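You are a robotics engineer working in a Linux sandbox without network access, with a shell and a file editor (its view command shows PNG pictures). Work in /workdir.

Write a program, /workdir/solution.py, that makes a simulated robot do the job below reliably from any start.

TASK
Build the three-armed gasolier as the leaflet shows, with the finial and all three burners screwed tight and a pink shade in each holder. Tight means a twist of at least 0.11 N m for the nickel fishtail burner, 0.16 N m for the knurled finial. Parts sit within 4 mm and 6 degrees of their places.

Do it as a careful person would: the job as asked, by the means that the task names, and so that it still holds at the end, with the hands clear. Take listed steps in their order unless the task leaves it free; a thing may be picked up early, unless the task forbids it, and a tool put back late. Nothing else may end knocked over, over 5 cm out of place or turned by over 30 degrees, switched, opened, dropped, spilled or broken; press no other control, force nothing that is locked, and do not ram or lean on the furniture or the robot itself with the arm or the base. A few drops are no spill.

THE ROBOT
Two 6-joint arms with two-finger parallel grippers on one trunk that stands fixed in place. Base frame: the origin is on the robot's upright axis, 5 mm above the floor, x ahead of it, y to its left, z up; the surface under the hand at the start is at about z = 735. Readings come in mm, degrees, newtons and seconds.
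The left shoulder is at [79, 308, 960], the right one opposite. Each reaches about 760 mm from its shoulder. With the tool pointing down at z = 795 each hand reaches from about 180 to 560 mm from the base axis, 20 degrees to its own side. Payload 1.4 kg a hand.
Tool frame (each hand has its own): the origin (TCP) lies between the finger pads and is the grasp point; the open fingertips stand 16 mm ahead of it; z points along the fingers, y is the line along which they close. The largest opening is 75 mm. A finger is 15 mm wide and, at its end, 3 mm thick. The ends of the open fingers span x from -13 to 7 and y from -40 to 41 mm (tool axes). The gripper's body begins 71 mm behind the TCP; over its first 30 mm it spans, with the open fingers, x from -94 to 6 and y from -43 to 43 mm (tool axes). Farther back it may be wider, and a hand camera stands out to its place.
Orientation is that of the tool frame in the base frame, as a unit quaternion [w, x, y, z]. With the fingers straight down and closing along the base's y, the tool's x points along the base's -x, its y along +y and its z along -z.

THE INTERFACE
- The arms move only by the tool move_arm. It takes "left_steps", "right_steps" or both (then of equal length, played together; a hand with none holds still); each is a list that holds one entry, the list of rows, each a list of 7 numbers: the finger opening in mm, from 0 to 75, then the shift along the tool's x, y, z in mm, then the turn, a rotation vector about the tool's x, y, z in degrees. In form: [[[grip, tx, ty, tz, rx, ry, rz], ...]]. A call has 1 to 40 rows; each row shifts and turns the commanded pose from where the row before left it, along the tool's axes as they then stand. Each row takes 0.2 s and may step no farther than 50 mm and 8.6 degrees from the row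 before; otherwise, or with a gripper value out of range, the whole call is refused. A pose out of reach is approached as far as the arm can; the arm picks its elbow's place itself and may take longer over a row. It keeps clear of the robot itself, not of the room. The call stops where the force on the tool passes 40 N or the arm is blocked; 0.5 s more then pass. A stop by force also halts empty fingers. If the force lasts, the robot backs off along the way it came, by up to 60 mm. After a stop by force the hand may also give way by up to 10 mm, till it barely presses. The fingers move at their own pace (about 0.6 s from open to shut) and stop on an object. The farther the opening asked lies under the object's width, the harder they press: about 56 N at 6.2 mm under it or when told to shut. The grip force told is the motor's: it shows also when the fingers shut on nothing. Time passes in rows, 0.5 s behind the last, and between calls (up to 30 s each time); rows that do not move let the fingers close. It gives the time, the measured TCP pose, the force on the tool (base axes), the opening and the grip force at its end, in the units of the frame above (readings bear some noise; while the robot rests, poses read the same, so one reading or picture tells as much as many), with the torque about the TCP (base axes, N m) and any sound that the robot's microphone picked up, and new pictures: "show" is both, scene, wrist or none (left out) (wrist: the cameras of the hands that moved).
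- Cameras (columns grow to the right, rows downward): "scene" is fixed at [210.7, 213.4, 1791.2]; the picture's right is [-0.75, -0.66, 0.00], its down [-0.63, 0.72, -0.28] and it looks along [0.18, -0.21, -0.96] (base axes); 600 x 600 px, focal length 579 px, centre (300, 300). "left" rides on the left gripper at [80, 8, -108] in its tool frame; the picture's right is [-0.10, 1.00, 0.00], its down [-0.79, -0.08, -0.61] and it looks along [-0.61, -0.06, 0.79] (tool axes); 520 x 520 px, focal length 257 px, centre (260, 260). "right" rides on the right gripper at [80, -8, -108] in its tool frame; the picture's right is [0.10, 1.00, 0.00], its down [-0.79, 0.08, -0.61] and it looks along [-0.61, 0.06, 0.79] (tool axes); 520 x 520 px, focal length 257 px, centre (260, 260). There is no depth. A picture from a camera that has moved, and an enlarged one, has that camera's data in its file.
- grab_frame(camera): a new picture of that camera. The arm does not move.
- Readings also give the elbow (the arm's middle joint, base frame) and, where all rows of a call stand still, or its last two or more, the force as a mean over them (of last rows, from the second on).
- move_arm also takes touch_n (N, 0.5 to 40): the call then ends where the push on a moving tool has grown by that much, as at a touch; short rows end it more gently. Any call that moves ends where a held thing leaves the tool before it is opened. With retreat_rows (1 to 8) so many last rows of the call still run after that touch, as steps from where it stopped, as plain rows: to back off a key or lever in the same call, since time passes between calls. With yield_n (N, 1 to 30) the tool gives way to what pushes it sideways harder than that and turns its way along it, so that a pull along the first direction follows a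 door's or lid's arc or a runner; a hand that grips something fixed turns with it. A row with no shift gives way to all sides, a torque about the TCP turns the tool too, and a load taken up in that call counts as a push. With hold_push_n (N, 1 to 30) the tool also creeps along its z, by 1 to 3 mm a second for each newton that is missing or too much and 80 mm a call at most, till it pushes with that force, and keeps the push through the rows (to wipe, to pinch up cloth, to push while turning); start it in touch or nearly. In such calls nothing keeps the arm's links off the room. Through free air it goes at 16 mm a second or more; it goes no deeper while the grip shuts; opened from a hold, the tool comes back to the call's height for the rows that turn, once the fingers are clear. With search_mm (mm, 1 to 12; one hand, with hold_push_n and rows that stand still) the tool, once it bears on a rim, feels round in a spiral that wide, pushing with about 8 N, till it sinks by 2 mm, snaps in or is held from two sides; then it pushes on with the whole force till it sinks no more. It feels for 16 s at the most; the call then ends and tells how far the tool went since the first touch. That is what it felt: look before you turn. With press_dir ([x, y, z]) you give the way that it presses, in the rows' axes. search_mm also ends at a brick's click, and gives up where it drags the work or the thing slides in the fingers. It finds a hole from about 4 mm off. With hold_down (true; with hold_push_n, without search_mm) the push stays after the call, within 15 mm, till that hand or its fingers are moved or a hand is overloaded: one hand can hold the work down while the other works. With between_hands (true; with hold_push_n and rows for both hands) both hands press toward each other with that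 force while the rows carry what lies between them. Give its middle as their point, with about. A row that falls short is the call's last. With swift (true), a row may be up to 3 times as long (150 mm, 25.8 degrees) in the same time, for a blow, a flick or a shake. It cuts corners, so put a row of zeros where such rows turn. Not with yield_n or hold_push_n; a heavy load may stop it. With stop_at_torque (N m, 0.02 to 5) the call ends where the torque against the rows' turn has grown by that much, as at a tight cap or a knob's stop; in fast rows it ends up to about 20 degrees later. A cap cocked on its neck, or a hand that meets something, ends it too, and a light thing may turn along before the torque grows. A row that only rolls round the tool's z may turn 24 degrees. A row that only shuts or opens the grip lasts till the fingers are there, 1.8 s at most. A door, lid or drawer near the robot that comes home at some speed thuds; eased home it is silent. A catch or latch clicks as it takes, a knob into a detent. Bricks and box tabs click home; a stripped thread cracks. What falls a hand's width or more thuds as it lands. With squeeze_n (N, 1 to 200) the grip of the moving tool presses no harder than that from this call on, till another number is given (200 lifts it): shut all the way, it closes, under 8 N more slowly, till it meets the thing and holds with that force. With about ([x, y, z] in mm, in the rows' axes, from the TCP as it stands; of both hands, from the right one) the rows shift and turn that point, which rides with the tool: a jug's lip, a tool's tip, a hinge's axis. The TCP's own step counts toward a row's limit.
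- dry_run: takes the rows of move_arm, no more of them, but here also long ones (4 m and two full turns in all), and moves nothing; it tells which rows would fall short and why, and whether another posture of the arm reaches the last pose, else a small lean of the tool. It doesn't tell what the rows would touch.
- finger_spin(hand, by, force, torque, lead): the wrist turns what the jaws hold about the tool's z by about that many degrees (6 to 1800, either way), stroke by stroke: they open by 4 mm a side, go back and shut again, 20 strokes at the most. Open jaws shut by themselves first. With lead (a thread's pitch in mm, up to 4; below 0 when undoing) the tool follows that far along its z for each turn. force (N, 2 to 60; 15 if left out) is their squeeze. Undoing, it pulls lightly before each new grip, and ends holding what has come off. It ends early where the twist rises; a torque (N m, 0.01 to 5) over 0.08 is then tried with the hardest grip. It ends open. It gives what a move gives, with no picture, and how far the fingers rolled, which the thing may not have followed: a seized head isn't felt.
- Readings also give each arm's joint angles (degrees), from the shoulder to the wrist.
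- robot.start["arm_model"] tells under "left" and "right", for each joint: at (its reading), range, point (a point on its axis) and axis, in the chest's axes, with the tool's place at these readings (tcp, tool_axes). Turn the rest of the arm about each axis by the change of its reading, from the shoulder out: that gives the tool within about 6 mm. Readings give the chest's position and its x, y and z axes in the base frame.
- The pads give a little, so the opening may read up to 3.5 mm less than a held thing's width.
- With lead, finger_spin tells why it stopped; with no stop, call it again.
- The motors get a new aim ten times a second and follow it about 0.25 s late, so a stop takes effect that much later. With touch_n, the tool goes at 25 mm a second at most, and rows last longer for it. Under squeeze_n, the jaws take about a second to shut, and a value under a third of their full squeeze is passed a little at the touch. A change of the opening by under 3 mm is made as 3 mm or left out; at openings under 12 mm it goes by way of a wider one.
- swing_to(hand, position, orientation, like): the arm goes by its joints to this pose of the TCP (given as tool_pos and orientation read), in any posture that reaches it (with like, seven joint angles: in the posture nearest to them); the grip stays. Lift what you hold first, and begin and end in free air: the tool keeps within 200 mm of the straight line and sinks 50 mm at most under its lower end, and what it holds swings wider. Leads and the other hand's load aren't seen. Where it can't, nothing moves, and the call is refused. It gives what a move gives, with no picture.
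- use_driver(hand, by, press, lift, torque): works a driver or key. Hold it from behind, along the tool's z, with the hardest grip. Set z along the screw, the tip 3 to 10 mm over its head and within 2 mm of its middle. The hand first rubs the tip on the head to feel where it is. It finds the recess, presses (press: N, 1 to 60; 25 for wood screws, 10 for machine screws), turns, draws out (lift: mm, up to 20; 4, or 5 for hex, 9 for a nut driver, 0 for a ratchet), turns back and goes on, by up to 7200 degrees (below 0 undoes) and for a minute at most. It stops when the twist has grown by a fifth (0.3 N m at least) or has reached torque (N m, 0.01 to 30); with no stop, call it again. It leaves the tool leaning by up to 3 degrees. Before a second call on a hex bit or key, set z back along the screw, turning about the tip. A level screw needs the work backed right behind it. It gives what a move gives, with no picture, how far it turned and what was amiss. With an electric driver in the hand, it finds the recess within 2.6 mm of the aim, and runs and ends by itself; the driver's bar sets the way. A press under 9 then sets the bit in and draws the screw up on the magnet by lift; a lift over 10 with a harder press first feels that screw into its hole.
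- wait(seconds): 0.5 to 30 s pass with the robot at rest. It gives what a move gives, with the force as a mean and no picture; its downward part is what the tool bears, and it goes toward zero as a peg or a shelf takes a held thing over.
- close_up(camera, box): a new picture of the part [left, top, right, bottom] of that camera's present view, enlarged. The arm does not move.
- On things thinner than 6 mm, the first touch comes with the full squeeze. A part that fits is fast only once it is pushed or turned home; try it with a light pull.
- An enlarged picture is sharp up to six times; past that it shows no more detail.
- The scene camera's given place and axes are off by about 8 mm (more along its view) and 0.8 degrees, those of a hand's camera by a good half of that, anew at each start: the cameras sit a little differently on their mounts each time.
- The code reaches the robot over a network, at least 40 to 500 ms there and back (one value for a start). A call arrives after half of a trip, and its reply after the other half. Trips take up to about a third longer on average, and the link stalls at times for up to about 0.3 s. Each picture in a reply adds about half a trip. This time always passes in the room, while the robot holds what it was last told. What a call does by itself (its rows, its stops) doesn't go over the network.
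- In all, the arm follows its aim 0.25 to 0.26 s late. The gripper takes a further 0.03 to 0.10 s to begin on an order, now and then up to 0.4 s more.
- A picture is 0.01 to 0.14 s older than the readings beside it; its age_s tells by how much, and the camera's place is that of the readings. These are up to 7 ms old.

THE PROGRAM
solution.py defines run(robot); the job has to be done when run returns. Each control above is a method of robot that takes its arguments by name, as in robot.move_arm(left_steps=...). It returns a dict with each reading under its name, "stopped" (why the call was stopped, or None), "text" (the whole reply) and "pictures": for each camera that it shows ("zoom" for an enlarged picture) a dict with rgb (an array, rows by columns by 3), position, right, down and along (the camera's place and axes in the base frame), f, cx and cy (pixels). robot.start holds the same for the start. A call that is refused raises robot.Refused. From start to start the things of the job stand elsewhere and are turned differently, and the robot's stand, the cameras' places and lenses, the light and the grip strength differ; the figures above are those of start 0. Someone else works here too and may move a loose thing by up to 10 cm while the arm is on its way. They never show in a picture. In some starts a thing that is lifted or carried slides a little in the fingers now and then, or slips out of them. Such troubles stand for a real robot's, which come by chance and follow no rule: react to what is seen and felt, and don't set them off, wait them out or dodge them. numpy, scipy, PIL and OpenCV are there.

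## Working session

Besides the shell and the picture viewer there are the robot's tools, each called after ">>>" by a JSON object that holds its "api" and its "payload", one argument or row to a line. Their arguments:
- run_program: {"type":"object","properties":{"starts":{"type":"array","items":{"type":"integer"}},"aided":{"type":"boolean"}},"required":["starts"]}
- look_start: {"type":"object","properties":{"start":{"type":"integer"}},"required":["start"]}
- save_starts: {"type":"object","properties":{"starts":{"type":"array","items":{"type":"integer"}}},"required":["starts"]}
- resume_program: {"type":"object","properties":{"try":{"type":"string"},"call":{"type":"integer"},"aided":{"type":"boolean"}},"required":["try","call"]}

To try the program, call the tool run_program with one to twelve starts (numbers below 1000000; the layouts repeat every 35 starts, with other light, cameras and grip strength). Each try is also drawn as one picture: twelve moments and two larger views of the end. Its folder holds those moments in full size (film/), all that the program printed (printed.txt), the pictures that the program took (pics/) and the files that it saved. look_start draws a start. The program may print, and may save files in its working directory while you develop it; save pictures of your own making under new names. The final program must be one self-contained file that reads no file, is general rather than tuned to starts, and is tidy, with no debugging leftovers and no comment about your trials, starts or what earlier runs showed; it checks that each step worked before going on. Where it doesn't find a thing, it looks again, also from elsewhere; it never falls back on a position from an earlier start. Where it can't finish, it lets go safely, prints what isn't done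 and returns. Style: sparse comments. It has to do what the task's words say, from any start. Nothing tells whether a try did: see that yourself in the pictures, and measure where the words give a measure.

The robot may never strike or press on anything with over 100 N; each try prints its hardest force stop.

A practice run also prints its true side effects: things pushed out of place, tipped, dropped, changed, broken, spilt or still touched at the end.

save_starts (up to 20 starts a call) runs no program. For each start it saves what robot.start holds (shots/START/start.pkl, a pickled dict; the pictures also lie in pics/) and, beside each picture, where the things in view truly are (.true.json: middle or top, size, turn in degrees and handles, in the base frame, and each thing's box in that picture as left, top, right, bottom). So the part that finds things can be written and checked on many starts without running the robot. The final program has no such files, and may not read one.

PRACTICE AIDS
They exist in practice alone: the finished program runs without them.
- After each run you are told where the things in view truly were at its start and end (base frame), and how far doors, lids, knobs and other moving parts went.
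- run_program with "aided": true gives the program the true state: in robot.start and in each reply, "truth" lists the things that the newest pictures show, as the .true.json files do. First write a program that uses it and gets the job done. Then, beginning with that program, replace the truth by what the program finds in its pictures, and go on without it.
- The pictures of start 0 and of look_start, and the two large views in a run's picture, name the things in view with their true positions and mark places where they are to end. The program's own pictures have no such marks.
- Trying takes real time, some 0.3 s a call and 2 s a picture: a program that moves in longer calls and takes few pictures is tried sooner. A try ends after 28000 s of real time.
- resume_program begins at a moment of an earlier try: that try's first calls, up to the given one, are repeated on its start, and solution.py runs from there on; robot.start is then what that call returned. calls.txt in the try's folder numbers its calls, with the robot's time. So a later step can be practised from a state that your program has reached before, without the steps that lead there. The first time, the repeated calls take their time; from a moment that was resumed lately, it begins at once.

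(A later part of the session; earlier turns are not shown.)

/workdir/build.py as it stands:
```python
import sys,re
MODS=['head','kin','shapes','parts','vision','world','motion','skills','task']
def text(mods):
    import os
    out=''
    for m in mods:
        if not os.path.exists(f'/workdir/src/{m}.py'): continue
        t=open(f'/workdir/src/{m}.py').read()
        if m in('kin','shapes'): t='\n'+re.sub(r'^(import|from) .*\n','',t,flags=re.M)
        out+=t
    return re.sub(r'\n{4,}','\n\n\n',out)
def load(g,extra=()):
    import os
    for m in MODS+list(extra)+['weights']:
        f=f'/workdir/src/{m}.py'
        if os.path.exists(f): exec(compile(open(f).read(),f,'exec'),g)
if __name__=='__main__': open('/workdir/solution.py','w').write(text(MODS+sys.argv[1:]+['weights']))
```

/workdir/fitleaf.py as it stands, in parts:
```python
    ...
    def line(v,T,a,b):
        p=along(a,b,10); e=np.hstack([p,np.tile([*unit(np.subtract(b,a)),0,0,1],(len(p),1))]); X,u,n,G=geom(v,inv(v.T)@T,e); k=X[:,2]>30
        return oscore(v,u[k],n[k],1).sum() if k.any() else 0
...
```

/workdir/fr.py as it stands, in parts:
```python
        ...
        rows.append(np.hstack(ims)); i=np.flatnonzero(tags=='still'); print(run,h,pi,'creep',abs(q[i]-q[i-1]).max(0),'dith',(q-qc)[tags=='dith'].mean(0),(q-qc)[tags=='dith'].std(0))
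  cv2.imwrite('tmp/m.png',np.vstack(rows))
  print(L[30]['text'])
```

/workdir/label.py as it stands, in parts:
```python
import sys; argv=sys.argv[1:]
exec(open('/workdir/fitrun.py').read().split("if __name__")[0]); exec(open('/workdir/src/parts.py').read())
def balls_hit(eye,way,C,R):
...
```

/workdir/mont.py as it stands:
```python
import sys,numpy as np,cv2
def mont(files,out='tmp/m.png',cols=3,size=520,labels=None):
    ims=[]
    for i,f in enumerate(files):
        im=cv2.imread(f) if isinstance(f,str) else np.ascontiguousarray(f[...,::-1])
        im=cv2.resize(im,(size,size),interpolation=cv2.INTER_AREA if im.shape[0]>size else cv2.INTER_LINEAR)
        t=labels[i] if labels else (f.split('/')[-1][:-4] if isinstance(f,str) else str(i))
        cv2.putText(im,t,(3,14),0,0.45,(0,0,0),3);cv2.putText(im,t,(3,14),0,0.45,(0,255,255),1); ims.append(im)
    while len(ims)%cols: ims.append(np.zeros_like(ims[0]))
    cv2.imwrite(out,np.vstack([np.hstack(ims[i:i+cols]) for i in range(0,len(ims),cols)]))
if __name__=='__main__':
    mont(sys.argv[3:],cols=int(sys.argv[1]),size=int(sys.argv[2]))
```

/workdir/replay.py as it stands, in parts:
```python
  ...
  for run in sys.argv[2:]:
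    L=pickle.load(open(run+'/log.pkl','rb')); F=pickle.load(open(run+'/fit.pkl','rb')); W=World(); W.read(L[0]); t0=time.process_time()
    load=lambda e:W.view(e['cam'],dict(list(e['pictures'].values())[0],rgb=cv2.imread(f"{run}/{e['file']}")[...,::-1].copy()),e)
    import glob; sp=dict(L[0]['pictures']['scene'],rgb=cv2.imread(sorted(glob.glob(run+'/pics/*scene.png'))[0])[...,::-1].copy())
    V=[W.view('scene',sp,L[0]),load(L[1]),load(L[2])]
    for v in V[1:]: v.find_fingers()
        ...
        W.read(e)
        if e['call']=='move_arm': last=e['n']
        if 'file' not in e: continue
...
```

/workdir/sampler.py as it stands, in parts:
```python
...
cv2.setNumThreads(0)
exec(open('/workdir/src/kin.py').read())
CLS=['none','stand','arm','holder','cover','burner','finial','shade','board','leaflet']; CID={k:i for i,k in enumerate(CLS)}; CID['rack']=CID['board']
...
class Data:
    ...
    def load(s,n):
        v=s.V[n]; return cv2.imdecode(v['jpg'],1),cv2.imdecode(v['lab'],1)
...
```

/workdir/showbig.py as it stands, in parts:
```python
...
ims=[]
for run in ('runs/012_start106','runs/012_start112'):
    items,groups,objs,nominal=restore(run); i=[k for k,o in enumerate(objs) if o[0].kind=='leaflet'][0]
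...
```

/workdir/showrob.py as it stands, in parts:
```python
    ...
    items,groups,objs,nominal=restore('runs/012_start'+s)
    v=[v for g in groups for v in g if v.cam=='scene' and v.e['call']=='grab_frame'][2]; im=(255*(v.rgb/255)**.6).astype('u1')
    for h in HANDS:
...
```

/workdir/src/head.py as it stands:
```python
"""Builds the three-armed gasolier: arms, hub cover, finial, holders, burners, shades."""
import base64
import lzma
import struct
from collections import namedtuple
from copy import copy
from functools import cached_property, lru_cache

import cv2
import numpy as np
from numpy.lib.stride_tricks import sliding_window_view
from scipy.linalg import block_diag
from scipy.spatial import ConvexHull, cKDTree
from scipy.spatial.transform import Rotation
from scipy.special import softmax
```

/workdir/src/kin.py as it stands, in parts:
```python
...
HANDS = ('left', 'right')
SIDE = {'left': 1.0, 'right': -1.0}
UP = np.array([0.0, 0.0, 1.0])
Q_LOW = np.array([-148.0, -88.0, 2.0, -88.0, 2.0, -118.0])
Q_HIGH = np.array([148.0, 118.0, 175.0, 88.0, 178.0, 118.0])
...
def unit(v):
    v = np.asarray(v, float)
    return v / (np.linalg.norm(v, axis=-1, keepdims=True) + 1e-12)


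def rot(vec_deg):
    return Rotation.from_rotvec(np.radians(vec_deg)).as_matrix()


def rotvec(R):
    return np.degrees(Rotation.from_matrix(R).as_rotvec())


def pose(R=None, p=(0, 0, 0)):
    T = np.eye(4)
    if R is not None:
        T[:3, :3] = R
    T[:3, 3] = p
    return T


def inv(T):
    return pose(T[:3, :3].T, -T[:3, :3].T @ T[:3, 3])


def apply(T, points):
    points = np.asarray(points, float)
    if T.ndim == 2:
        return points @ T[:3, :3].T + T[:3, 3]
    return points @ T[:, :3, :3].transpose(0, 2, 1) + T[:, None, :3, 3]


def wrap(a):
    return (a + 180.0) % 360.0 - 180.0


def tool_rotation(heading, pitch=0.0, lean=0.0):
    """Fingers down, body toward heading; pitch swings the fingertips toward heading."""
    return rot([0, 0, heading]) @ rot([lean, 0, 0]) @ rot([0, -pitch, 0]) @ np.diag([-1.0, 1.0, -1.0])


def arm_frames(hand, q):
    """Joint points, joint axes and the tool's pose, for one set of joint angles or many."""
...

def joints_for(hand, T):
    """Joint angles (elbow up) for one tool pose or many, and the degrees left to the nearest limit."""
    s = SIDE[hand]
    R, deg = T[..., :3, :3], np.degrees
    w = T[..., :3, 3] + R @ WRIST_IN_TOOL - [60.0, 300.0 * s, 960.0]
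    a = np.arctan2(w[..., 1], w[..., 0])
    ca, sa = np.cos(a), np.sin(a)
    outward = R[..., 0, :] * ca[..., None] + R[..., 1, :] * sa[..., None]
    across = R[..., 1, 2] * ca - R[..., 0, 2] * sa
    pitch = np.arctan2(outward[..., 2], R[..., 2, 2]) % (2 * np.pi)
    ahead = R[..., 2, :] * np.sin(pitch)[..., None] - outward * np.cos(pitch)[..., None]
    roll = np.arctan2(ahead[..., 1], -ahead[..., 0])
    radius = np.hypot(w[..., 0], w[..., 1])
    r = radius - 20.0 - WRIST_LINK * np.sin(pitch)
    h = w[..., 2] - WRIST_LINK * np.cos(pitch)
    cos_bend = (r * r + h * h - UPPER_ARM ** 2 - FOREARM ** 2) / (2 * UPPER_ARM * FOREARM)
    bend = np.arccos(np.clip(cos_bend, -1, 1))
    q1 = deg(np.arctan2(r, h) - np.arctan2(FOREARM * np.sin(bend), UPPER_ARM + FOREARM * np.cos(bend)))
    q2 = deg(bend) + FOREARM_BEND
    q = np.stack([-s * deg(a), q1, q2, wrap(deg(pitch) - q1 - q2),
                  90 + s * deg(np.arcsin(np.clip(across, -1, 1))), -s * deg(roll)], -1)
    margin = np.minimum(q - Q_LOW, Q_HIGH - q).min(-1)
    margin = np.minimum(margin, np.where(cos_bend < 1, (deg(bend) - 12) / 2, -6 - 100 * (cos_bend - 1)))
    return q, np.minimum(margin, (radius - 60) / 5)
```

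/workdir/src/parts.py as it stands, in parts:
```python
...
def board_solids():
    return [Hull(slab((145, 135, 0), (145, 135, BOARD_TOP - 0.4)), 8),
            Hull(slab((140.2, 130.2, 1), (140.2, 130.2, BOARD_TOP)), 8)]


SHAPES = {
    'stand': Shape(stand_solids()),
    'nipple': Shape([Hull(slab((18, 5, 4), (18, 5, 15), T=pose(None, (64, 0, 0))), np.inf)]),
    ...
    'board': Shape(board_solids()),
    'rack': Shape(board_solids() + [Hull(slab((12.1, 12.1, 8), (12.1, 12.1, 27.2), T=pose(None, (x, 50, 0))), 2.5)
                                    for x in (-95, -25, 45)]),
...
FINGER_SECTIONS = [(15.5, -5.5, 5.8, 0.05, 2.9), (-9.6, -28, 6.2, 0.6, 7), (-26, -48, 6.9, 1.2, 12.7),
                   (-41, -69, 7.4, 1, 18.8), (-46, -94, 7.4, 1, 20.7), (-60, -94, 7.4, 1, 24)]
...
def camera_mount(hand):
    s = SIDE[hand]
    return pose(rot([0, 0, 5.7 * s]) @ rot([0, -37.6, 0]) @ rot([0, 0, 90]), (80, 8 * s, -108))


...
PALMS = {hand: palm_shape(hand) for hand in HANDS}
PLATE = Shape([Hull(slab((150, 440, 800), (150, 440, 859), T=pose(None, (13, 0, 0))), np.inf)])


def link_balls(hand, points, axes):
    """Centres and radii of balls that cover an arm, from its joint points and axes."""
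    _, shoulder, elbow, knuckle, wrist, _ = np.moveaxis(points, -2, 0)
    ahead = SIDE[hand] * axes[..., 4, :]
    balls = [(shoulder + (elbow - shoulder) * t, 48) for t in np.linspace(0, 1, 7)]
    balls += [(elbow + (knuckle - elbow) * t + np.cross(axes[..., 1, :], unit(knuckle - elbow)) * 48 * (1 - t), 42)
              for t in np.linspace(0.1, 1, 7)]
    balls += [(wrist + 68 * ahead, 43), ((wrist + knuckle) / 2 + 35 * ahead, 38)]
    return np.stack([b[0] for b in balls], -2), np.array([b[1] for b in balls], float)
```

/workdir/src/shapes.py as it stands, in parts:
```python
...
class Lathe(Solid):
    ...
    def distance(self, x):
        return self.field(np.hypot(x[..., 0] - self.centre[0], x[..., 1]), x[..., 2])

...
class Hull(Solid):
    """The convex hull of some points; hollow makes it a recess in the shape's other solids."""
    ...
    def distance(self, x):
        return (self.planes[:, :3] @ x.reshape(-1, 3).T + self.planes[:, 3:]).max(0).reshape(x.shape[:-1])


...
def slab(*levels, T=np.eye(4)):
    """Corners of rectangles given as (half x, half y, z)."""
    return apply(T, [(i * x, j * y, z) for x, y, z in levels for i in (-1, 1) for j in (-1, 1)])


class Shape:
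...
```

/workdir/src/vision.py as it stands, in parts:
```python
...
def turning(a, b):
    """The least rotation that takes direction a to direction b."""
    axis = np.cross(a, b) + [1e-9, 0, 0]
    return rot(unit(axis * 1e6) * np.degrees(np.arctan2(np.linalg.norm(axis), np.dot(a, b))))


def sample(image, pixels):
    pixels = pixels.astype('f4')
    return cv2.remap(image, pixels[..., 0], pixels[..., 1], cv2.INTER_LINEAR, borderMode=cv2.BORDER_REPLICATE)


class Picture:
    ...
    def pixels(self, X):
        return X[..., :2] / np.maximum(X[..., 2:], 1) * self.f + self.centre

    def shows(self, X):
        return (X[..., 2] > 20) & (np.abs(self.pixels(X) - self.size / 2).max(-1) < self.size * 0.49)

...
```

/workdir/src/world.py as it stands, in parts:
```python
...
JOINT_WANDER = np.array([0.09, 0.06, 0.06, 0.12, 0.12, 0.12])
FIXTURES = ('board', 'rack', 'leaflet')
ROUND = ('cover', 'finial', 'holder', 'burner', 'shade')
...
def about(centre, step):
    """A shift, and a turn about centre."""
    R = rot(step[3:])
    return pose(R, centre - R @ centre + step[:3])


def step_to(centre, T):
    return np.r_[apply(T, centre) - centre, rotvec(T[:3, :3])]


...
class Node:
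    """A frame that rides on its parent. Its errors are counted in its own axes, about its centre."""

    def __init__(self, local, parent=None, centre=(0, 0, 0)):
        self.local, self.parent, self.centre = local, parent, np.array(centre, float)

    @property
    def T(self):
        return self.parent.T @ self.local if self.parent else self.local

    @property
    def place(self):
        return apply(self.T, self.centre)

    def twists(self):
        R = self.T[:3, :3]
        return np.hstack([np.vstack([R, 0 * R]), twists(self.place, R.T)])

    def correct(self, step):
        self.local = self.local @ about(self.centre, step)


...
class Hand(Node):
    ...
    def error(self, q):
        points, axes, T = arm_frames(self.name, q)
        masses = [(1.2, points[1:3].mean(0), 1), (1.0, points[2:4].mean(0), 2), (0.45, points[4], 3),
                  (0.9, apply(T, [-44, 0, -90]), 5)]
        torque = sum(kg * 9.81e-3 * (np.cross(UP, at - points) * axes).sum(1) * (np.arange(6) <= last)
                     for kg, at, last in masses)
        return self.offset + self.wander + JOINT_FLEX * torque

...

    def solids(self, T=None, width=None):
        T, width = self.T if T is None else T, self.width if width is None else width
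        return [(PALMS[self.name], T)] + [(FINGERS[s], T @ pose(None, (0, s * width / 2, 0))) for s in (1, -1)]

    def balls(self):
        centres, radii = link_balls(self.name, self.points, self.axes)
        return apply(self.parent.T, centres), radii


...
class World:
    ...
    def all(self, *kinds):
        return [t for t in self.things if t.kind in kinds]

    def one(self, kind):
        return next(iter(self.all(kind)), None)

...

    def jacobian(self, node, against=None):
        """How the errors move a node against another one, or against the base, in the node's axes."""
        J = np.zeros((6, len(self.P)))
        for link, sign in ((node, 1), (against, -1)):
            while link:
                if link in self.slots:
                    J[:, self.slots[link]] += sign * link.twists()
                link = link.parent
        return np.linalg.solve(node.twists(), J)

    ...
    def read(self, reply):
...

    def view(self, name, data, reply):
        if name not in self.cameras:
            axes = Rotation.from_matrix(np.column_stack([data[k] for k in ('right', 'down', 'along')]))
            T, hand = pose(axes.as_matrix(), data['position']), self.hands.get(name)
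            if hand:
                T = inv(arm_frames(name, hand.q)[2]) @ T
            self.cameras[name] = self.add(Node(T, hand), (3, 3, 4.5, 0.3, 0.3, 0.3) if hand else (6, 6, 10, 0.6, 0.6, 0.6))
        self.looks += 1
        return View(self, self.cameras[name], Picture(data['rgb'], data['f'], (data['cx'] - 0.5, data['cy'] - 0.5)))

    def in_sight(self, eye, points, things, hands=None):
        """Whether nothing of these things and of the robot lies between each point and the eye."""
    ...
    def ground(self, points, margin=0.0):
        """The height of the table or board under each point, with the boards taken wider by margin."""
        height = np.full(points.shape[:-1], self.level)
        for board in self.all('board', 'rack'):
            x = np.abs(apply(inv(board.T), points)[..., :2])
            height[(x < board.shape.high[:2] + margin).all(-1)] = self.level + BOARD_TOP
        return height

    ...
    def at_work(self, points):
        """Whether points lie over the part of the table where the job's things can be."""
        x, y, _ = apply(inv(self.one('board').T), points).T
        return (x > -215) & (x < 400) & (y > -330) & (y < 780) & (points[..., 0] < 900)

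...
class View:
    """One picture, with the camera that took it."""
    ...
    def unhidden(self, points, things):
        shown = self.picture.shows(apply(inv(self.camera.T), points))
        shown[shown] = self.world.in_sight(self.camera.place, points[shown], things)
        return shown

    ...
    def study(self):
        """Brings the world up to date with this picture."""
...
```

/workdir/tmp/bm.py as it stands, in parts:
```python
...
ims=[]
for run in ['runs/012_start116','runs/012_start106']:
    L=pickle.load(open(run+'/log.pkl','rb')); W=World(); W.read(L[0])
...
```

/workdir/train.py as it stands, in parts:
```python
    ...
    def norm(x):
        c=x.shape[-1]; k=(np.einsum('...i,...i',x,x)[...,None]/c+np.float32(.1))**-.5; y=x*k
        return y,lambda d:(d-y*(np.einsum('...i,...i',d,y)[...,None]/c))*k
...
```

>>> {"api": "run_program", "payload": {
  "starts": [1],
  "aided": true
}}

```text
start 1: the program ran to its end; ended at 11 s after 8 calls; force stops 0; side effects: none; picture: runs/013_start1/film.png
truly, at the start (base frame, mm): gasolier stand middle [477.0, 169.0, 805.0], turned -84.0 degrees; scroll arm middle [367.0, 262.0, 764.0], turned 96.0 degrees; pierced glass holder middle [470.0, -112.0, 755.0], turned 117.0 degrees; pink tulip shade middle [577.0, -304.0, 767.0], turned -164.0 degrees; scroll arm middle [627.0, 500.0, 764.0], turned -31.0 degrees; pierced glass holder middle [278.0, -228.0, 754.0], turned -108.0 degrees; pink tulip shade middle [270.0, 138.0, 772.0], turned -148.0 degrees; scroll arm middle [234.0, 365.0, 769.0], turned -73.0 degrees; pierced glass holder middle [641.0, -121.0, 746.0], turned -123.0 degrees; pink tulip shade middle [467.0, -284.0, 772.0], turned 156.0 degrees; bronze hub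 cover middle [485.0, 391.0, 755.0], turned -110.0 degrees; nickel fishtail burner middle [338.0, 105.0, 748.0], turned 152.0 degrees; nickel fishtail burner middle [404.0, -113.0, 766.0], turned -86.0 degrees; nickel fishtail burner middle [574.0, -15.0, 748.0], turned 17.0 degrees; knurled finial middle [400.0, 573.0, 760.0], turned 103.0 degrees; gasolier glass parts board middle [419.0, -112.0, 743.0], turned -86.0 degrees
truly, at the end (base frame, mm): gasolier stand middle [477.0, 169.0, 805.0], turned -84.0 degrees; scroll arm middle [367.0, 262.0, 764.0], turned 96.0 degrees; pierced glass holder middle [470.0, -112.0, 755.0], turned 117.0 degrees; pink tulip shade middle [577.0, -304.0, 767.0], turned -164.0 degrees; scroll arm middle [627.0, 500.0, 764.0], turned -31.0 degrees; pierced glass holder middle [278.0, -228.0, 754.0], turned -108.0 degrees; pink tulip shade middle [270.0, 138.0, 772.0], turned -148.0 degrees; scroll arm middle [234.0, 365.0, 769.0], turned -73.0 degrees; pierced glass holder middle [641.0, -121.0, 746.0], turned -123.0 degrees; pink tulip shade middle [467.0, -284.0, 772.0], turned 156.0 degrees; bronze hub cover middle [485.0, 391.0, 755.0], turned -110.0 degrees; nickel fishtail burner middle [338.0, 105.0, 748.0], turned 152.0 degrees; nickel fishtail burner middle [404.0, -113.0, 766.0], turned -86.0 degrees; nickel fishtail burner middle [574.0, -15.0, 748.0], turned 17.0 degrees; knurled finial middle [400.0, 573.0, 760.0], turned 103.0 degrees; gasolier arm parts board middle [378.0, 456.0, 752.0], turned -86.0 degrees
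.0, 753.0]}, {'name': 'pink tulip shade', 'centre': [467.0, -284.0, 772.0], 'size': [58.0, 58.0, 68.0], 'yaw': 156.0, 'tilt': 0, 'foot_top_z': [738.0, 806.0]}, {'name': 'bronze hub cover', 'centre': [485.0, 391.0, 755.0], 'size': [58.0, 58.0, 14.0], 'yaw': -110.0, 'tilt': 0, 'foot_top_z': [748.0, 762.0]}, {'name': 'nickel fishtail burner', 'centre': [338.0, 105.0, 748.0], 'size': [19.0, 19.0, 37.0], 'yaw': 152.0, 'tilt': 90, 'foot_top_z': [737.0, 759.0]}, {'name': 'nickel fishtail burner', 'centre': [404.0, -113.0, 766.0], 'size': [19.0, 19.0, 37.0], 'yaw': -86.0, 'tilt': 0, 'foot_top_z': [748.0, 785.0]}, {'name': 'nickel fishtail burner', 'centre': [574.0, -15.0, 748.0], 'size': [19.0, 19.0, 37.0], 'yaw': 17.0, 'tilt': 90, 'foot_top_z': [737.0, 759.0]}, {'name': 'knurled finial', 'centre': [400.0, 573.0, 760.0], 'size': [24.0, 24.0, 34.0], 'yaw': 103.0, 'tilt': 90, 'foot_top_z': [748.0, 772.0]}, {'name': 'gasolier glass parts board', 'centre': [419.0, -112.0, 743.0], 'size': [270.0, 290.0, 9.0], 'yaw': -86.0, 'tilt': 0, 'foot_top_z': [738.0, 748.0]}], 'pictures': {}}
DRY left hand would fall short: row 1 (row 1: joint 4 at its end (1 is at the shoulder); short by 711.0 mm and 0.0 degrees; no clear posture reaches the last pose from here)
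SPIN clock: 7.8 | left_tool_pos: [219.6, 114.4, 979.1] | left_orientation: [0.0, 0.003, 1.0, 0.001] | left_mean force: [2.94, -1.87, 1.65] | left_width: 0.0 | left_finger_force: 0.1 | left_joint angles: [42.5, 0.8, 0.0, 104.0, 75.3, 90.1, 42.0] | fingers rolled: 0.0 | strokes: 0 | stopped: the jaws are shut, and hold nothing
SWING clock: 9.2 | left_tool_pos: [301.8, 351.0, 953.5] | left_orientation: [0.007, 0.001, 1.0, 0.008] | left_width: 0.0 | left_finger_force: 0.0 | left_joint angles: [-9.7, 3.5, 0.0, 106.9, 68.7, 90.7, -9.7]
SWING clock: 9.9 | left_tool_pos: [301.7, 351.0, 953.5] | left_orientation: [0.007, 0.0, 1.0, 0.008] | left_width: 0.0 | left_finger_force: 0.0 | left_joint angles: [-9.7, 3.5, 0.0, 106.9, 68.7, 90.8, -9.7]
SQ clock: 10.7 | left_tool_pos: [301.7, 351.0, 953.5] | left_orientation: [0.007, 0.0, 1.0, 0.008] | left_mean force: [0.01, -0.63, 1.27] | left_width: 0.0 | left_finger_force: 0.1 | left_joint angles: [-9.7, 3.5, 0.0, 106.9, 68.7, 90.8, -9.7] | left joints allow a turn about the tool's z of: [110.0, -130.0]
ZOOM 5.20 times; it has an f, cx and cy of its own dict_keys(['stopped', 'text', '5.20 times; it has an f, cx and cy of its own', 'truth', 'pictures'])
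/workdir/runs/013_start1 True 2 1 2
```

```bash
cd /workdir && cat > tmp/room.py <<'EOF'
import sys; sys.path.insert(0,'/workdir'); sys.argv=['x']
from replay import *
import glob
# rectified mosaics of the table in the mid-board frame
ims=[]
for run in ['runs/012_start116','runs/012_start117','runs/012_start118','runs/008_start40','runs/012_start136','runs/012_start112']:
    L=pickle.load(open(run+'/log.pkl','rb')); F=pickle.load(open(run+'/fit.pkl','rb')); o=dict(F['objs'])
    a,b=o['board'],o['rack']; x=unit(a[:3,0]+b[:3,0]); B=pose(np.column_stack([x,np.cross(UP,x),UP]),(a[:3,3]+b[:3,3])/2)
    gx,gy=np.meshgrid(np.arange(550,-300,-2.),np.arange(700,-700,-2.),indexing='ij'); X=apply(B,np.stack([gx,gy,0*gx],-1)); st=[]; last=0
    for e in L[1:]:
        if e['call']=='move_arm': last=e['n']
        if e['call']!='grab_frame' or e['cam']=='scene': continue
        c=F['cams'][(e['cam'],last)]; p=list(e['pictures'].values())[0]; P=Picture(cv2.imread(f"{run}/{e['file']}")[...,::-1].copy(),p['f'],(p['cx'],p['cy']))
        if c[1]<.25 or c[0][2,3]<950: continue
        Y=apply(inv(c[0]),X); u=P.pixels(Y); im=sample(P.rgb,u).astype('f2'); im[~(P.shows(Y)&(u[...,1]<232))]=np.nan; st.append(im)
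    im=np.nan_to_num(np.nanmedian(np.array(st[:24],'f4'),0)).astype('u1'); im=(255*(im/255)**.7).astype('u1')
    for v in range(-600,700,100): cv2.line(im,((700-v)//2,0),((700-v)//2,8),(0,255,255)); cv2.putText(im,str(v),((700-v)//2-12,20),0,.35,(0,255,255))
    for v in range(-200,550,100): cv2.line(im,(0,(550-v)//2),(8,(550-v)//2),(0,255,255)); cv2.putText(im,str(v),(10,(550-v)//2+4),0,.35,(0,255,255))
    ims.append(im)
cv2.imwrite('tmp/m.png',np.vstack([np.hstack(ims[i:i+2]) for i in (0,2,4)])[...,::-1])
EOF
python tmp/room.py 2>&1 | grep -v -i warn | tail -5
```

```text
  im=np.nan_to_num(np.nanmedian(np.array(st[:24],'f4'),0)).astype('u1'); im=(255*(im/255)**.7).astype('u1')
```

View /workdir/tmp/m.png

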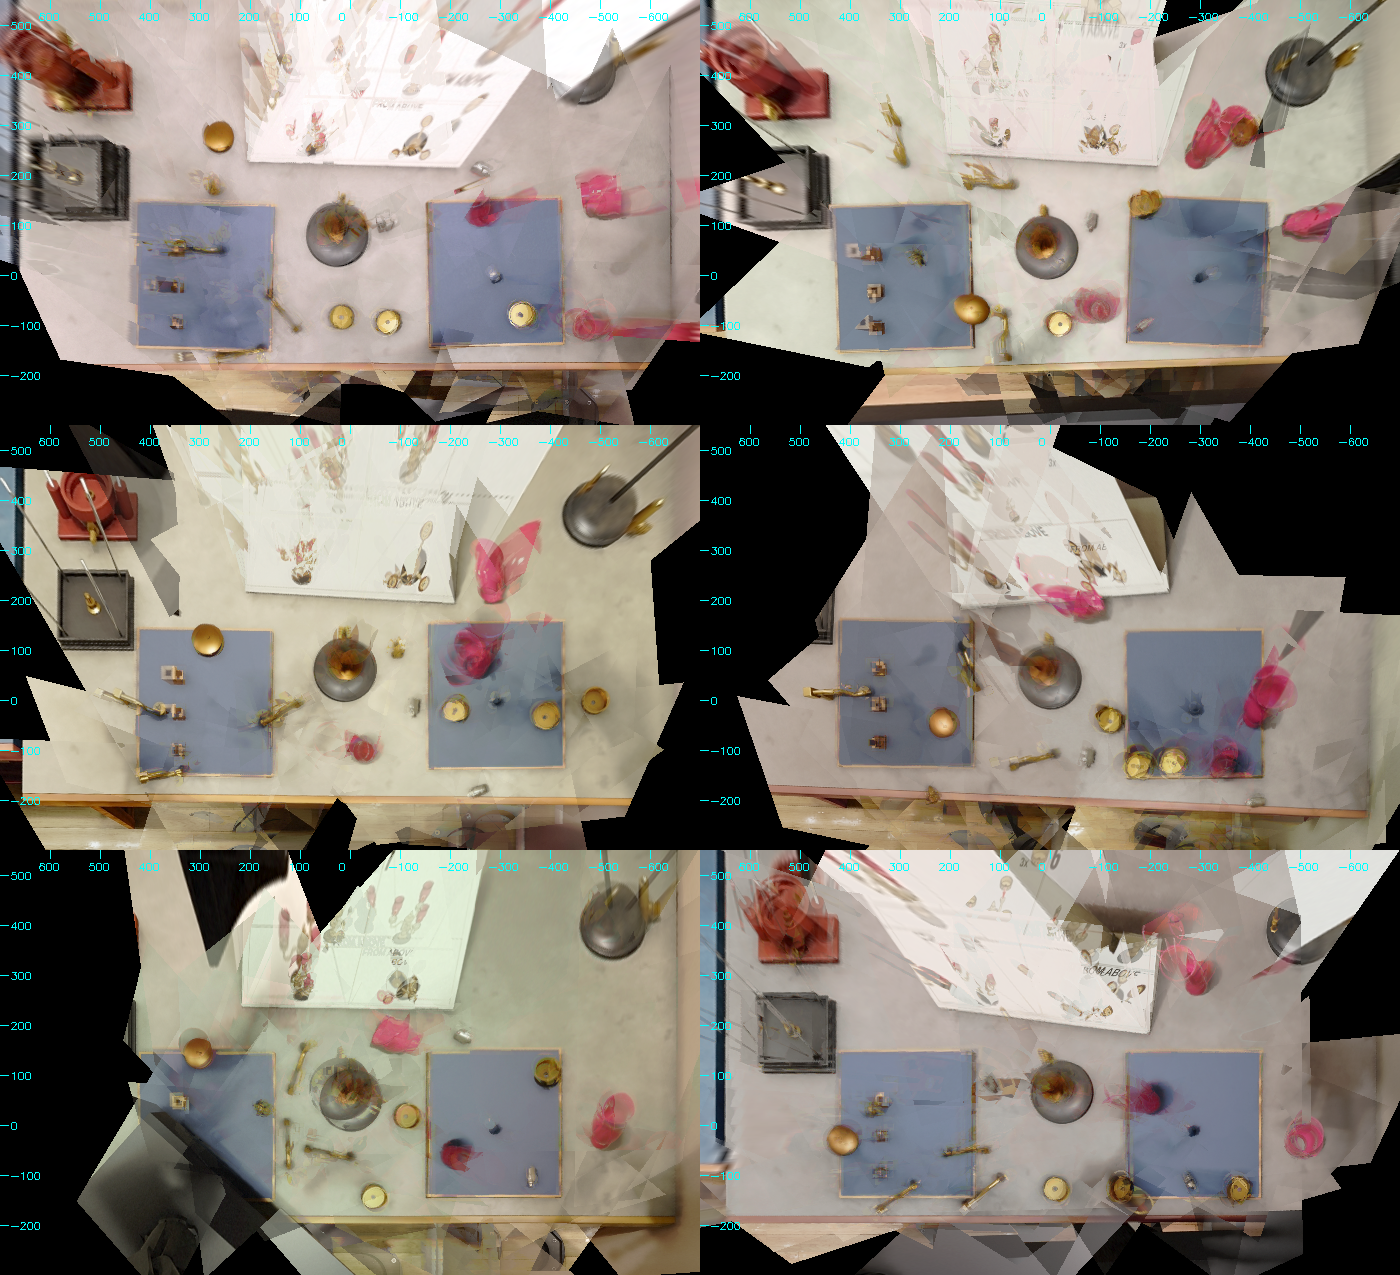

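```bash
cd /workdir && python - <<'EOF'
p='src/kin.py'; s=open(p).read()
s=s.replace("def joints_for(hand, T):","def joints_for(hand, T, error=0.0):")
s=s.replace("margin = np.minimum(q - Q_LOW, Q_HIGH - q).min(-1)","margin = np.minimum(q - error - Q_LOW, Q_HIGH - q + error).min(-1)")
s=s.replace('''def wrap(a):''','''def raised(T, by):
    return pose(None, by * UP) @ T


def wrap(a):''')
open(p,'w').write(s)

p='src/parts.py'; s=open(p).read()
a=s.index("PLATE = Shape")
s=s[:a]+'''

def crate(x, y, z):
    return Shape([Hull([(a, b, c) for a in x for b in y for c in z], np.inf)])


PLATE = crate((-137, 163), (-440, 440), (800, 859))
TRUNK = [PLATE, crate((-60, 0), (-30, 30), (859, 1800))] + [
    crate((12, 108), (252 * s, 348 * s), (859, 990)) for s in (1, -1)]
# What else stands on the table, and the wall, counted from midway between the two boards.
TABLE_EDGE = -190.0
FURNITURE = [crate((-900, 900), (-700, -622), (0, 900)), crate((98, 265), (430, 600), (0, 25)),
             crate((108, 255), (442, 590), (0, 230)), crate((312, 480), (418, 600), (0, 260)),
             crate((310, 480), (-590, -420), (0, 30)), crate((345, 440), (-590, -455), (0, 330))]


@lru_cache(None)
def gripper_balls(hand):
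    """Balls that cover a gripper with some room to spare: centre, radius, and the finger that each rides on."""
    balls, sections = [], np.array(FINGER_SECTIONS)[::-1].T
    for z in (14, 10, 4.5, -2, -9.6, -18, -28, -40, -54):
        back, front, inner, outer = (np.interp(z, sections[0], row) for row in sections[1:])
        r = (outer - inner) / 2
        balls += [(x, s * (inner + r), z, r + 0.03 * (14 - z), s) for s in (1, -1)
                  for x in np.linspace(back + 0.8 * r, front - 0.8 * r, 3 if z > 0 else 5)]
    balls += [(x, y, -67, 17, 0) for x in (-83, -57, -31, -5) for y in (-32, 0, 32)]
    balls += [(-44, 0, z, 36, 0) for z in (-100, -135, -170, -185)] + [(-82, 0, -92, 21, 0)]
    balls += [(x, 0.1 * x * SIDE[hand], -117, 12, 0) for x in (5, 25, 45, 65)]
    return np.array(balls + [(*apply(camera_mount(hand), (0, 0, -10)), 23, 0)])


'''+s[s.index("def link_balls"):]
open(p,'w').write(s)

p='src/world.py'; s=open(p).read()
s=s.replace('''    def solids(self, T=None''','''    def solve(self, T):
        return joints_for(self.name, inv(self.parent.T) @ T, self.offset)

    def poses(self, joints):
        return self.parent.T @ arm_frames(self.name, joints)[2]

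    def solids(self, T=None''')
s=s.replace('''    def balls(self):
        centres, radii = link_balls(self.name, self.points, self.axes)
        return apply(self.parent.T, centres), radii
''','''    def balls(self, joints=None):
        centres, radii = link_balls(self.name, *((self.points, self.axes) if joints is None
                                                 else arm_frames(self.name, joints)[:2]))
        return apply(self.parent.T, centres), radii

    def gripper(self, width):
        balls = gripper_balls(self.name)
        return balls[:, :3] + np.outer(balls[:, 4], (0, width / 2, 0)), balls[:, 3]
''')
s=s.replace('''    def jacobian(self, node, against=None):''','''    @property
    def room(self):
        """The frame on the table midway between the two boards."""
        a, b = self.one('board').T, self.one('rack').T
        y = unit(a[:3, 1] + b[:3, 1] + 2 * unit(b[:3, 3] - a[:3, 3]))
        return pose(np.column_stack([np.cross(y, UP), y, UP]), (a[:3, 3] + b[:3, 3]) / 2)

    def jacobian(self, node, against=None):''')
s=s.replace('''        x, y, _ = apply(inv(self.one('board').T), points).T
        return (x > -215) & (x < 400) & (y > -330) & (y < 780) & (points[..., 0] < 900)''','''        x, y, _ = apply(inv(self.room), points).T
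        return (x > TABLE_EDGE - 35) & (x < 400) & (y > -615) & (y < np.where(x < 95, 580, 430)) & (points[..., 0] < 900)''')
open(p,'w').write(s)
EOF
cat > src/motion.py <<'EOF'


# ---- Moving. The soft joints stick; shaking the aim to and fro lets them slide to where they are meant to be.

SHAKE = np.array([0.7, 1.7, -1.5, 1.0, 1.0, 1.2])


class Trouble(Exception):
    """A step did not go as planned."""


def clearance(world, hand, T, width, load=None, ignore=(), extra=()):
    """The room that is left round an arm, and round what it holds, at each of some tool poses."""
    centres, radii = hand.gripper(width)
    tips = centres[:, 2] > 0
    if load:
        skin = apply(load.local, load.shape.skin(load.shape.radius / 3))
        centres, radii = np.vstack([centres, skin]), np.r_[radii, np.ones(len(skin))]
    links, sizes = hand.balls(hand.solve(T)[0])
    X, r = np.concatenate([apply(T, centres), links[:, 4:]], 1).astype('f4'), np.r_[radii, sizes[4:]]
    slack = np.r_[5.0 * tips, np.zeros(len(r) - len(tips))]  # fingertips may come close to the table
    gap = np.minimum(X[..., 2] - world.ground(X, 3) - r + slack, 40)
    wide = np.flatnonzero(radii > 12)
    gap[:, wide] = np.minimum(gap[:, wide], np.linalg.norm(X[:, wide, None] - links[:, None, :5], axis=3).min(2)
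                              - radii[wide] - sizes[0])
    solids = [(t.shape, t.T) for t in world.things + list(extra)
              if t is not load and t not in ignore and t.kind not in ('board', 'rack')]
    solids += [(RACK_SOCKETS, world.one('rack').T)] + [(s, np.eye(4)) for s in TRUNK]
    low, high, room = X.min((0, 1)), X.max((0, 1)), world.room
    for shape, at in solids + [(s, room) for s in FURNITURE]:
        middle = apply(at, shape.middle)
        if np.linalg.norm(middle - np.clip(middle, low, high)) < shape.radius + 80:
            x = (X - at[:3, 3].astype('f4')) @ at[:3, :3].astype('f4')
            out = np.abs(x - shape.middle.astype('f4')) - (shape.high - shape.middle).astype('f4')
            near = np.maximum(np.maximum(out[..., 0], out[..., 1]), out[..., 2]) < gap + r
            if near.any():
                gap[near] = np.minimum(gap[near], shape.distance(x[near]) - r[np.nonzero(near)[1]])
    other = world.other(hand)
    (a, ra), (b, rb) = other.gripper(other.width), other.balls()
    a, ra = np.vstack([apply(other.T, a[::3]), b]), np.r_[ra[::3] + 15, rb]
    apart = cdist(X[:, ::2].reshape(-1, 3), a) - ra
    return np.minimum(gap.min(1), (apart.min(1).reshape(len(X), -1) - r[::2] - 10).min(1))


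def fill_in(joints, step):
    legs = [np.linspace(a, b, int(np.abs((b - a) * (1, 1, 1, 0.6, 0.5, 0.35)).max() / step) + 2)[1:]
            for a, b in zip(joints, joints[1:])]
    return np.vstack([joints[0]] + legs)


def find_path(world, hand, goal, width, ignore=()):
    """Joint angles on a clear way to a tool pose. What the hand holds stays low and over the table."""
    load, rng = world.held(hand), np.random.default_rng(world.looks)
    start, end, ends = hand.joints, hand.solve(goal)[0], np.array([hand.T, goal])
    tight = clearance(world, hand, ends, width, load, ignore) - 2

    def lifted(T, z):
        for inward in range(0, 200, 20):
            q, margin = hand.solve(pose(None, inward * unit((hand.parent.place - T[:3, 3]) * (1, 1, 0)))
                                   @ raised(T, max(0, z - T[2, 3])))
            if margin > 1:
                break
        return np.clip(q, Q_LOW + hand.offset + 1, Q_HIGH + hand.offset - 1)

    def ways():
        yield [start, end]
        for z in ends[:, 2, 3].min() + np.array([25, 50, 75, 100, 130, 160, 200, 250]):
            yield [start, lifted(ends[0], z), lifted(goal, z), end]
        for n in range(120):
            a, b = (lifted(T, T[2, 3] + rng.uniform(0, 60 + n)) for T in ends)
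            via = (a + b) / 2 + rng.normal(size=6) * (1, 1, 1, 1, 1, 2) * (4 + n / 6)
            yield [start, a, np.clip(via, Q_LOW + 8, Q_HIGH - 8), b, end]

    for n, way in enumerate(ways()):
        T = hand.poses(fill_in(way, 1.5))
        near = np.linalg.norm(T[:, None, :3, 3] - ends[:, :3, 3], axis=2)
        wanted = np.minimum((tight + 0.15 * near).min(1), 22 if n < 60 else 12)
        x = apply(inv(world.room), T[:, :3, 3])[:, 0]
        over_table = not load or n > 90 or x.min() > min(x[0], x[-1], TABLE_EDGE + 60) - 8
        if over_table and (clearance(world, hand, T, width, load, ignore) > wanted).all():
            return way
    raise Trouble('no clear way for the %s hand' % hand.name)


class Rig:
    """The robot, and what it knows."""

    def __init__(self, robot):
        self.robot, self.world, self.reply = robot, World(), robot.start
        self.world.read(robot.start)
        self.hands = list(self.world.hands.values())
        for hand in self.hands:
            hand.aim, hand.grip, hand.sag, hand.parked = self.reading(hand), 75.0, np.zeros(6), False

    def reading(self, hand):
        w, x, y, z = self.reply[hand.name + '_orientation']
        return pose(Rotation.from_quat([x, y, z, w]).as_matrix(), self.reply[hand.name + '_tool_pos'])

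    def call(self, control, **arguments):
        try:
            self.reply = getattr(self.robot, control)(**arguments)
        except self.robot.Refused as refusal:
            raise Trouble(str(refusal))
        self.world.read(self.reply)
        return self.reply['stopped']

    def play(self, hand, joints, **options):
        """Sends the arm through these true joint angles, one row each."""
        joints = [q - hand.error(q - hand.offset) + hand.sag for q in joints]
        rows = []
        for T in arm_frames(hand.name, np.clip(joints, Q_LOW, Q_HIGH))[2]:
            whole = step_to(np.zeros(3), inv(hand.aim) @ T)
            for left in range(1 + int(max(np.linalg.norm(whole[:3]) / 49, np.linalg.norm(whole[3:]) / 8.5)), 0, -1):
                step = step_to(np.zeros(3), inv(hand.aim) @ T) / left
                rows.append([hand.grip, *step[:3].round(1).tolist(), *step[3:].round(2).tolist()])
                hand.aim = hand.aim @ pose(rot(rows[-1][4:]), rows[-1][1:4])
        hand.parked = False
        for first in range(0, len(rows), 40):
            stopped = self.call('move_arm', **{hand.name + '_steps': [rows[first:first + 40]]}, **options)
            if stopped:
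                hand.aim = self.reading(hand)
                raise Trouble(stopped)
        return joints[-1] - hand.sag - hand.q

    def set_grip(self, hand, width, **options):
        hand.grip = float(np.clip(width, 0, 75))
        if self.call('move_arm', **{hand.name + '_steps': [[[hand.grip] + [0] * 6]]}, **options):
            hand.aim = self.reading(hand)

    def travel(self, hand, goal, width=None, ignore=()):
        if width is not None:
            hand.grip = float(min(width, 75))
        way = find_path(self.world, hand, goal, max(hand.width, hand.grip), ignore)
        joints = fill_in(way, 0.25)
        T = hand.poses(joints)
        turns = np.linalg.norm(rotvec(T[:-1, :3, :3].transpose(0, 2, 1) @ T[1:, :3, :3]), axis=1)
        rows = np.maximum(np.linalg.norm(np.diff(T[:, :3, 3], axis=0), axis=1) / 36, turns / 7.5)
        from_ends = np.minimum(np.cumsum(rows), np.cumsum(rows[::-1])[::-1])
        time = np.cumsum(rows * np.maximum(1, 2.5 - from_ends))
        self.play(hand, joints[1 + np.searchsorted(time, np.linspace(0, time[-1], int(time[-1]) + 2)[1:])])

    def glide(self, hand, goal, shake=0.8, free=True, speed=6.0, rows=10):
        """Goes straight to a tool pose and settles there. Free means that nothing is touched."""
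        start = hand.T
        step = step_to(np.zeros(3), inv(start) @ goal)
        n = int(max(np.linalg.norm(step[:3]), 2 * np.linalg.norm(step[3:])) / speed) + 1
        shares = np.minimum(np.arange(1, n + rows + 2) / n, 1)
        joints, margin = hand.solve(np.array([start @ about(np.zeros(3), s * step) for s in shares]))
        if margin[-1] < -3:
            raise Trouble('out of reach')
        size = np.r_[np.full(n, shake), np.linspace(shake, min(shake, 0.4), rows), 0]
        short = self.play(hand, joints + np.outer(size * (-1.0) ** np.arange(len(size)), SHAKE))
        if free and shake > 0.6:
            hand.sag = np.clip(hand.sag + 0.6 * short, -2, 2)

    def look(self, camera, centre=None, size=None, box=None):
        """Studies a new picture: the whole view, or enlarged to show so many mm round a point."""
        world = self.world
        if centre is not None:
            whole, X = self.lenses[camera], apply(inv(world.cameras[camera].T), centre)
            if not whole.shows(X):
                return None
            side = int(np.clip(size * whole.f / X[2], whole.size / 6, whole.size))
            corner = np.clip(whole.pixels(X) - side / 2, 0, whole.size - side).astype(int)
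            box = [*corner.tolist(), *(corner + side).tolist()] if side < 0.9 * whole.size else None
        reply = self.robot.close_up(camera=camera, box=box) if box else self.robot.grab_frame(camera=camera)
        view = world.view(camera, *reply['pictures'].values())
        view.study()
        return view

    @cached_property
    def lenses(self):
        return {name: Picture(p['rgb'], p['f'], (p['cx'], p['cy'])) for name, p in self.robot.start['pictures'].items()}

    def inspect(self, things, cameras=('scene',) + HANDS, spare=45):
        """Looks closely at some things with each camera that has a fair sight of them."""
        world = self.world
        for name in sorted(cameras, key=lambda name: np.linalg.norm(world.cameras[name].place - things[0].place)):
            points = np.vstack([apply(t.T, t.shape.skin(t.shape.radius / 4)) for t in things])
            view = View(world, world.cameras[name], self.lenses[name])
            if view.unhidden(points, [t for t in world.things if t not in things]).mean() > 0.35:
                middle = (points.min(0) + points.max(0)) / 2
                across = (points - middle) @ turning(UP, unit(middle - view.camera.place))[:, :2]
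                self.look(name, middle, max(2.2 * np.linalg.norm(across, axis=1).max() + spare, 130))

    def viewpoint(self, hand, point, distance, cost=None, height=110):
        """A clear tool pose from which the hand's camera sees a point from about that distance."""
        world, rng, n = self.world, np.random.default_rng(self.world.looks), 4000
        outward = point - hand.parent.place
        heading = np.degrees(np.arctan2(outward[1], outward[0]))
        R = (rot(np.outer(heading + rng.uniform(-30, 30, n), UP)) @ rot(np.outer(rng.uniform(-60, 20, n), (0, 1, 0)))
             @ rot(np.outer(rng.uniform(-130, 130, n), UP)) @ rot(np.outer(rng.uniform(-35, 35, n), (0, 1, 0)))
             @ tool_rotation(0))
        mount, far = world.cameras[hand.name].local, distance * rng.uniform(0.85, 1.5, n)
        rays = unit(np.column_stack([rng.uniform(-0.6, 0.6, n), rng.uniform(-0.75, -0.35, n), np.ones(n)]))
        T = np.tile(np.eye(4), (n, 1, 1))
        T[:, :3, :3], T[:, :3, 3] = R, point - (R @ apply(mount, rays * far[:, None])[..., None])[..., 0]
        (q, margin), eyes = hand.solve(T), (T @ mount)[:, :3, 3]
        costs = (np.linalg.norm((q - hand.joints) * (1, 1, 1, 0.5, 0.5, 0.4), axis=1) / 150 + far / distance
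                 + (cost(T) if cost else unit(point - eyes)[:, 2]))
        order = [i for i in np.argsort(costs) if margin[i] > 5 and T[i, 2, 3] > world.level + height][:150]
        things = [t for t in world.things if t.shape.distance(apply(inv(t.T), point)) > 15]
        for i in np.array(order)[clearance(world, hand, T[order], hand.width, world.held(hand)) > 30] if order else ():
            if world.in_sight(eyes[i], point[None], things, [world.other(hand)])[0]:
                return T[i]
        return None
EOF
python - <<'EOF'
p='/workdir/src/world.py'; s=open(p).read()
s=s.replace("def view(self, name, data, reply):","def view(self, name, data):")
s=s.replace('''    @property
    def level(self):''','''    def held(self, hand):
        return next((t for t in self.things if t.parent is hand), None)

    def other(self, hand):
        return next(h for h in self.hands.values() if h is not hand)

    @property
    def level(self):''')
open(p,'w').write(s)
p='/workdir/src/parts.py'; s=open(p).read()
s=s.replace('''SHAPES = {
''','''RACK_SOCKETS = Shape([Hull(slab((12.1, 12.1, 8), (12.1, 12.1, 27.2), T=pose(None, (x, 50, 0))), 2.5)
                      for x in (-95, -25, 45)])
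SHAPES = {
''')
a=s.index("    'rack': Shape("); b=s.index("    'leaflet'")
s=s[:a]+"    'rack': Shape(board_solids() + RACK_SOCKETS.solids),\n"+s[b:]
open(p,'w').write(s)
p='/workdir/src/head.py'; s=open(p).read()
s=s.replace("from scipy.spatial.transform","from scipy.spatial.distance import cdist\nfrom scipy.spatial.transform")
open(p,'w').write(s)
p='/workdir/replay.py'; s=open(p).read()
s=s.replace("[...,::-1].copy()),e)","[...,::-1].copy()))").replace("W.view('scene',sp,L[0])","W.view('scene',sp)")
open(p,'w').write(s)
EOF
```

```text
(no output)
```

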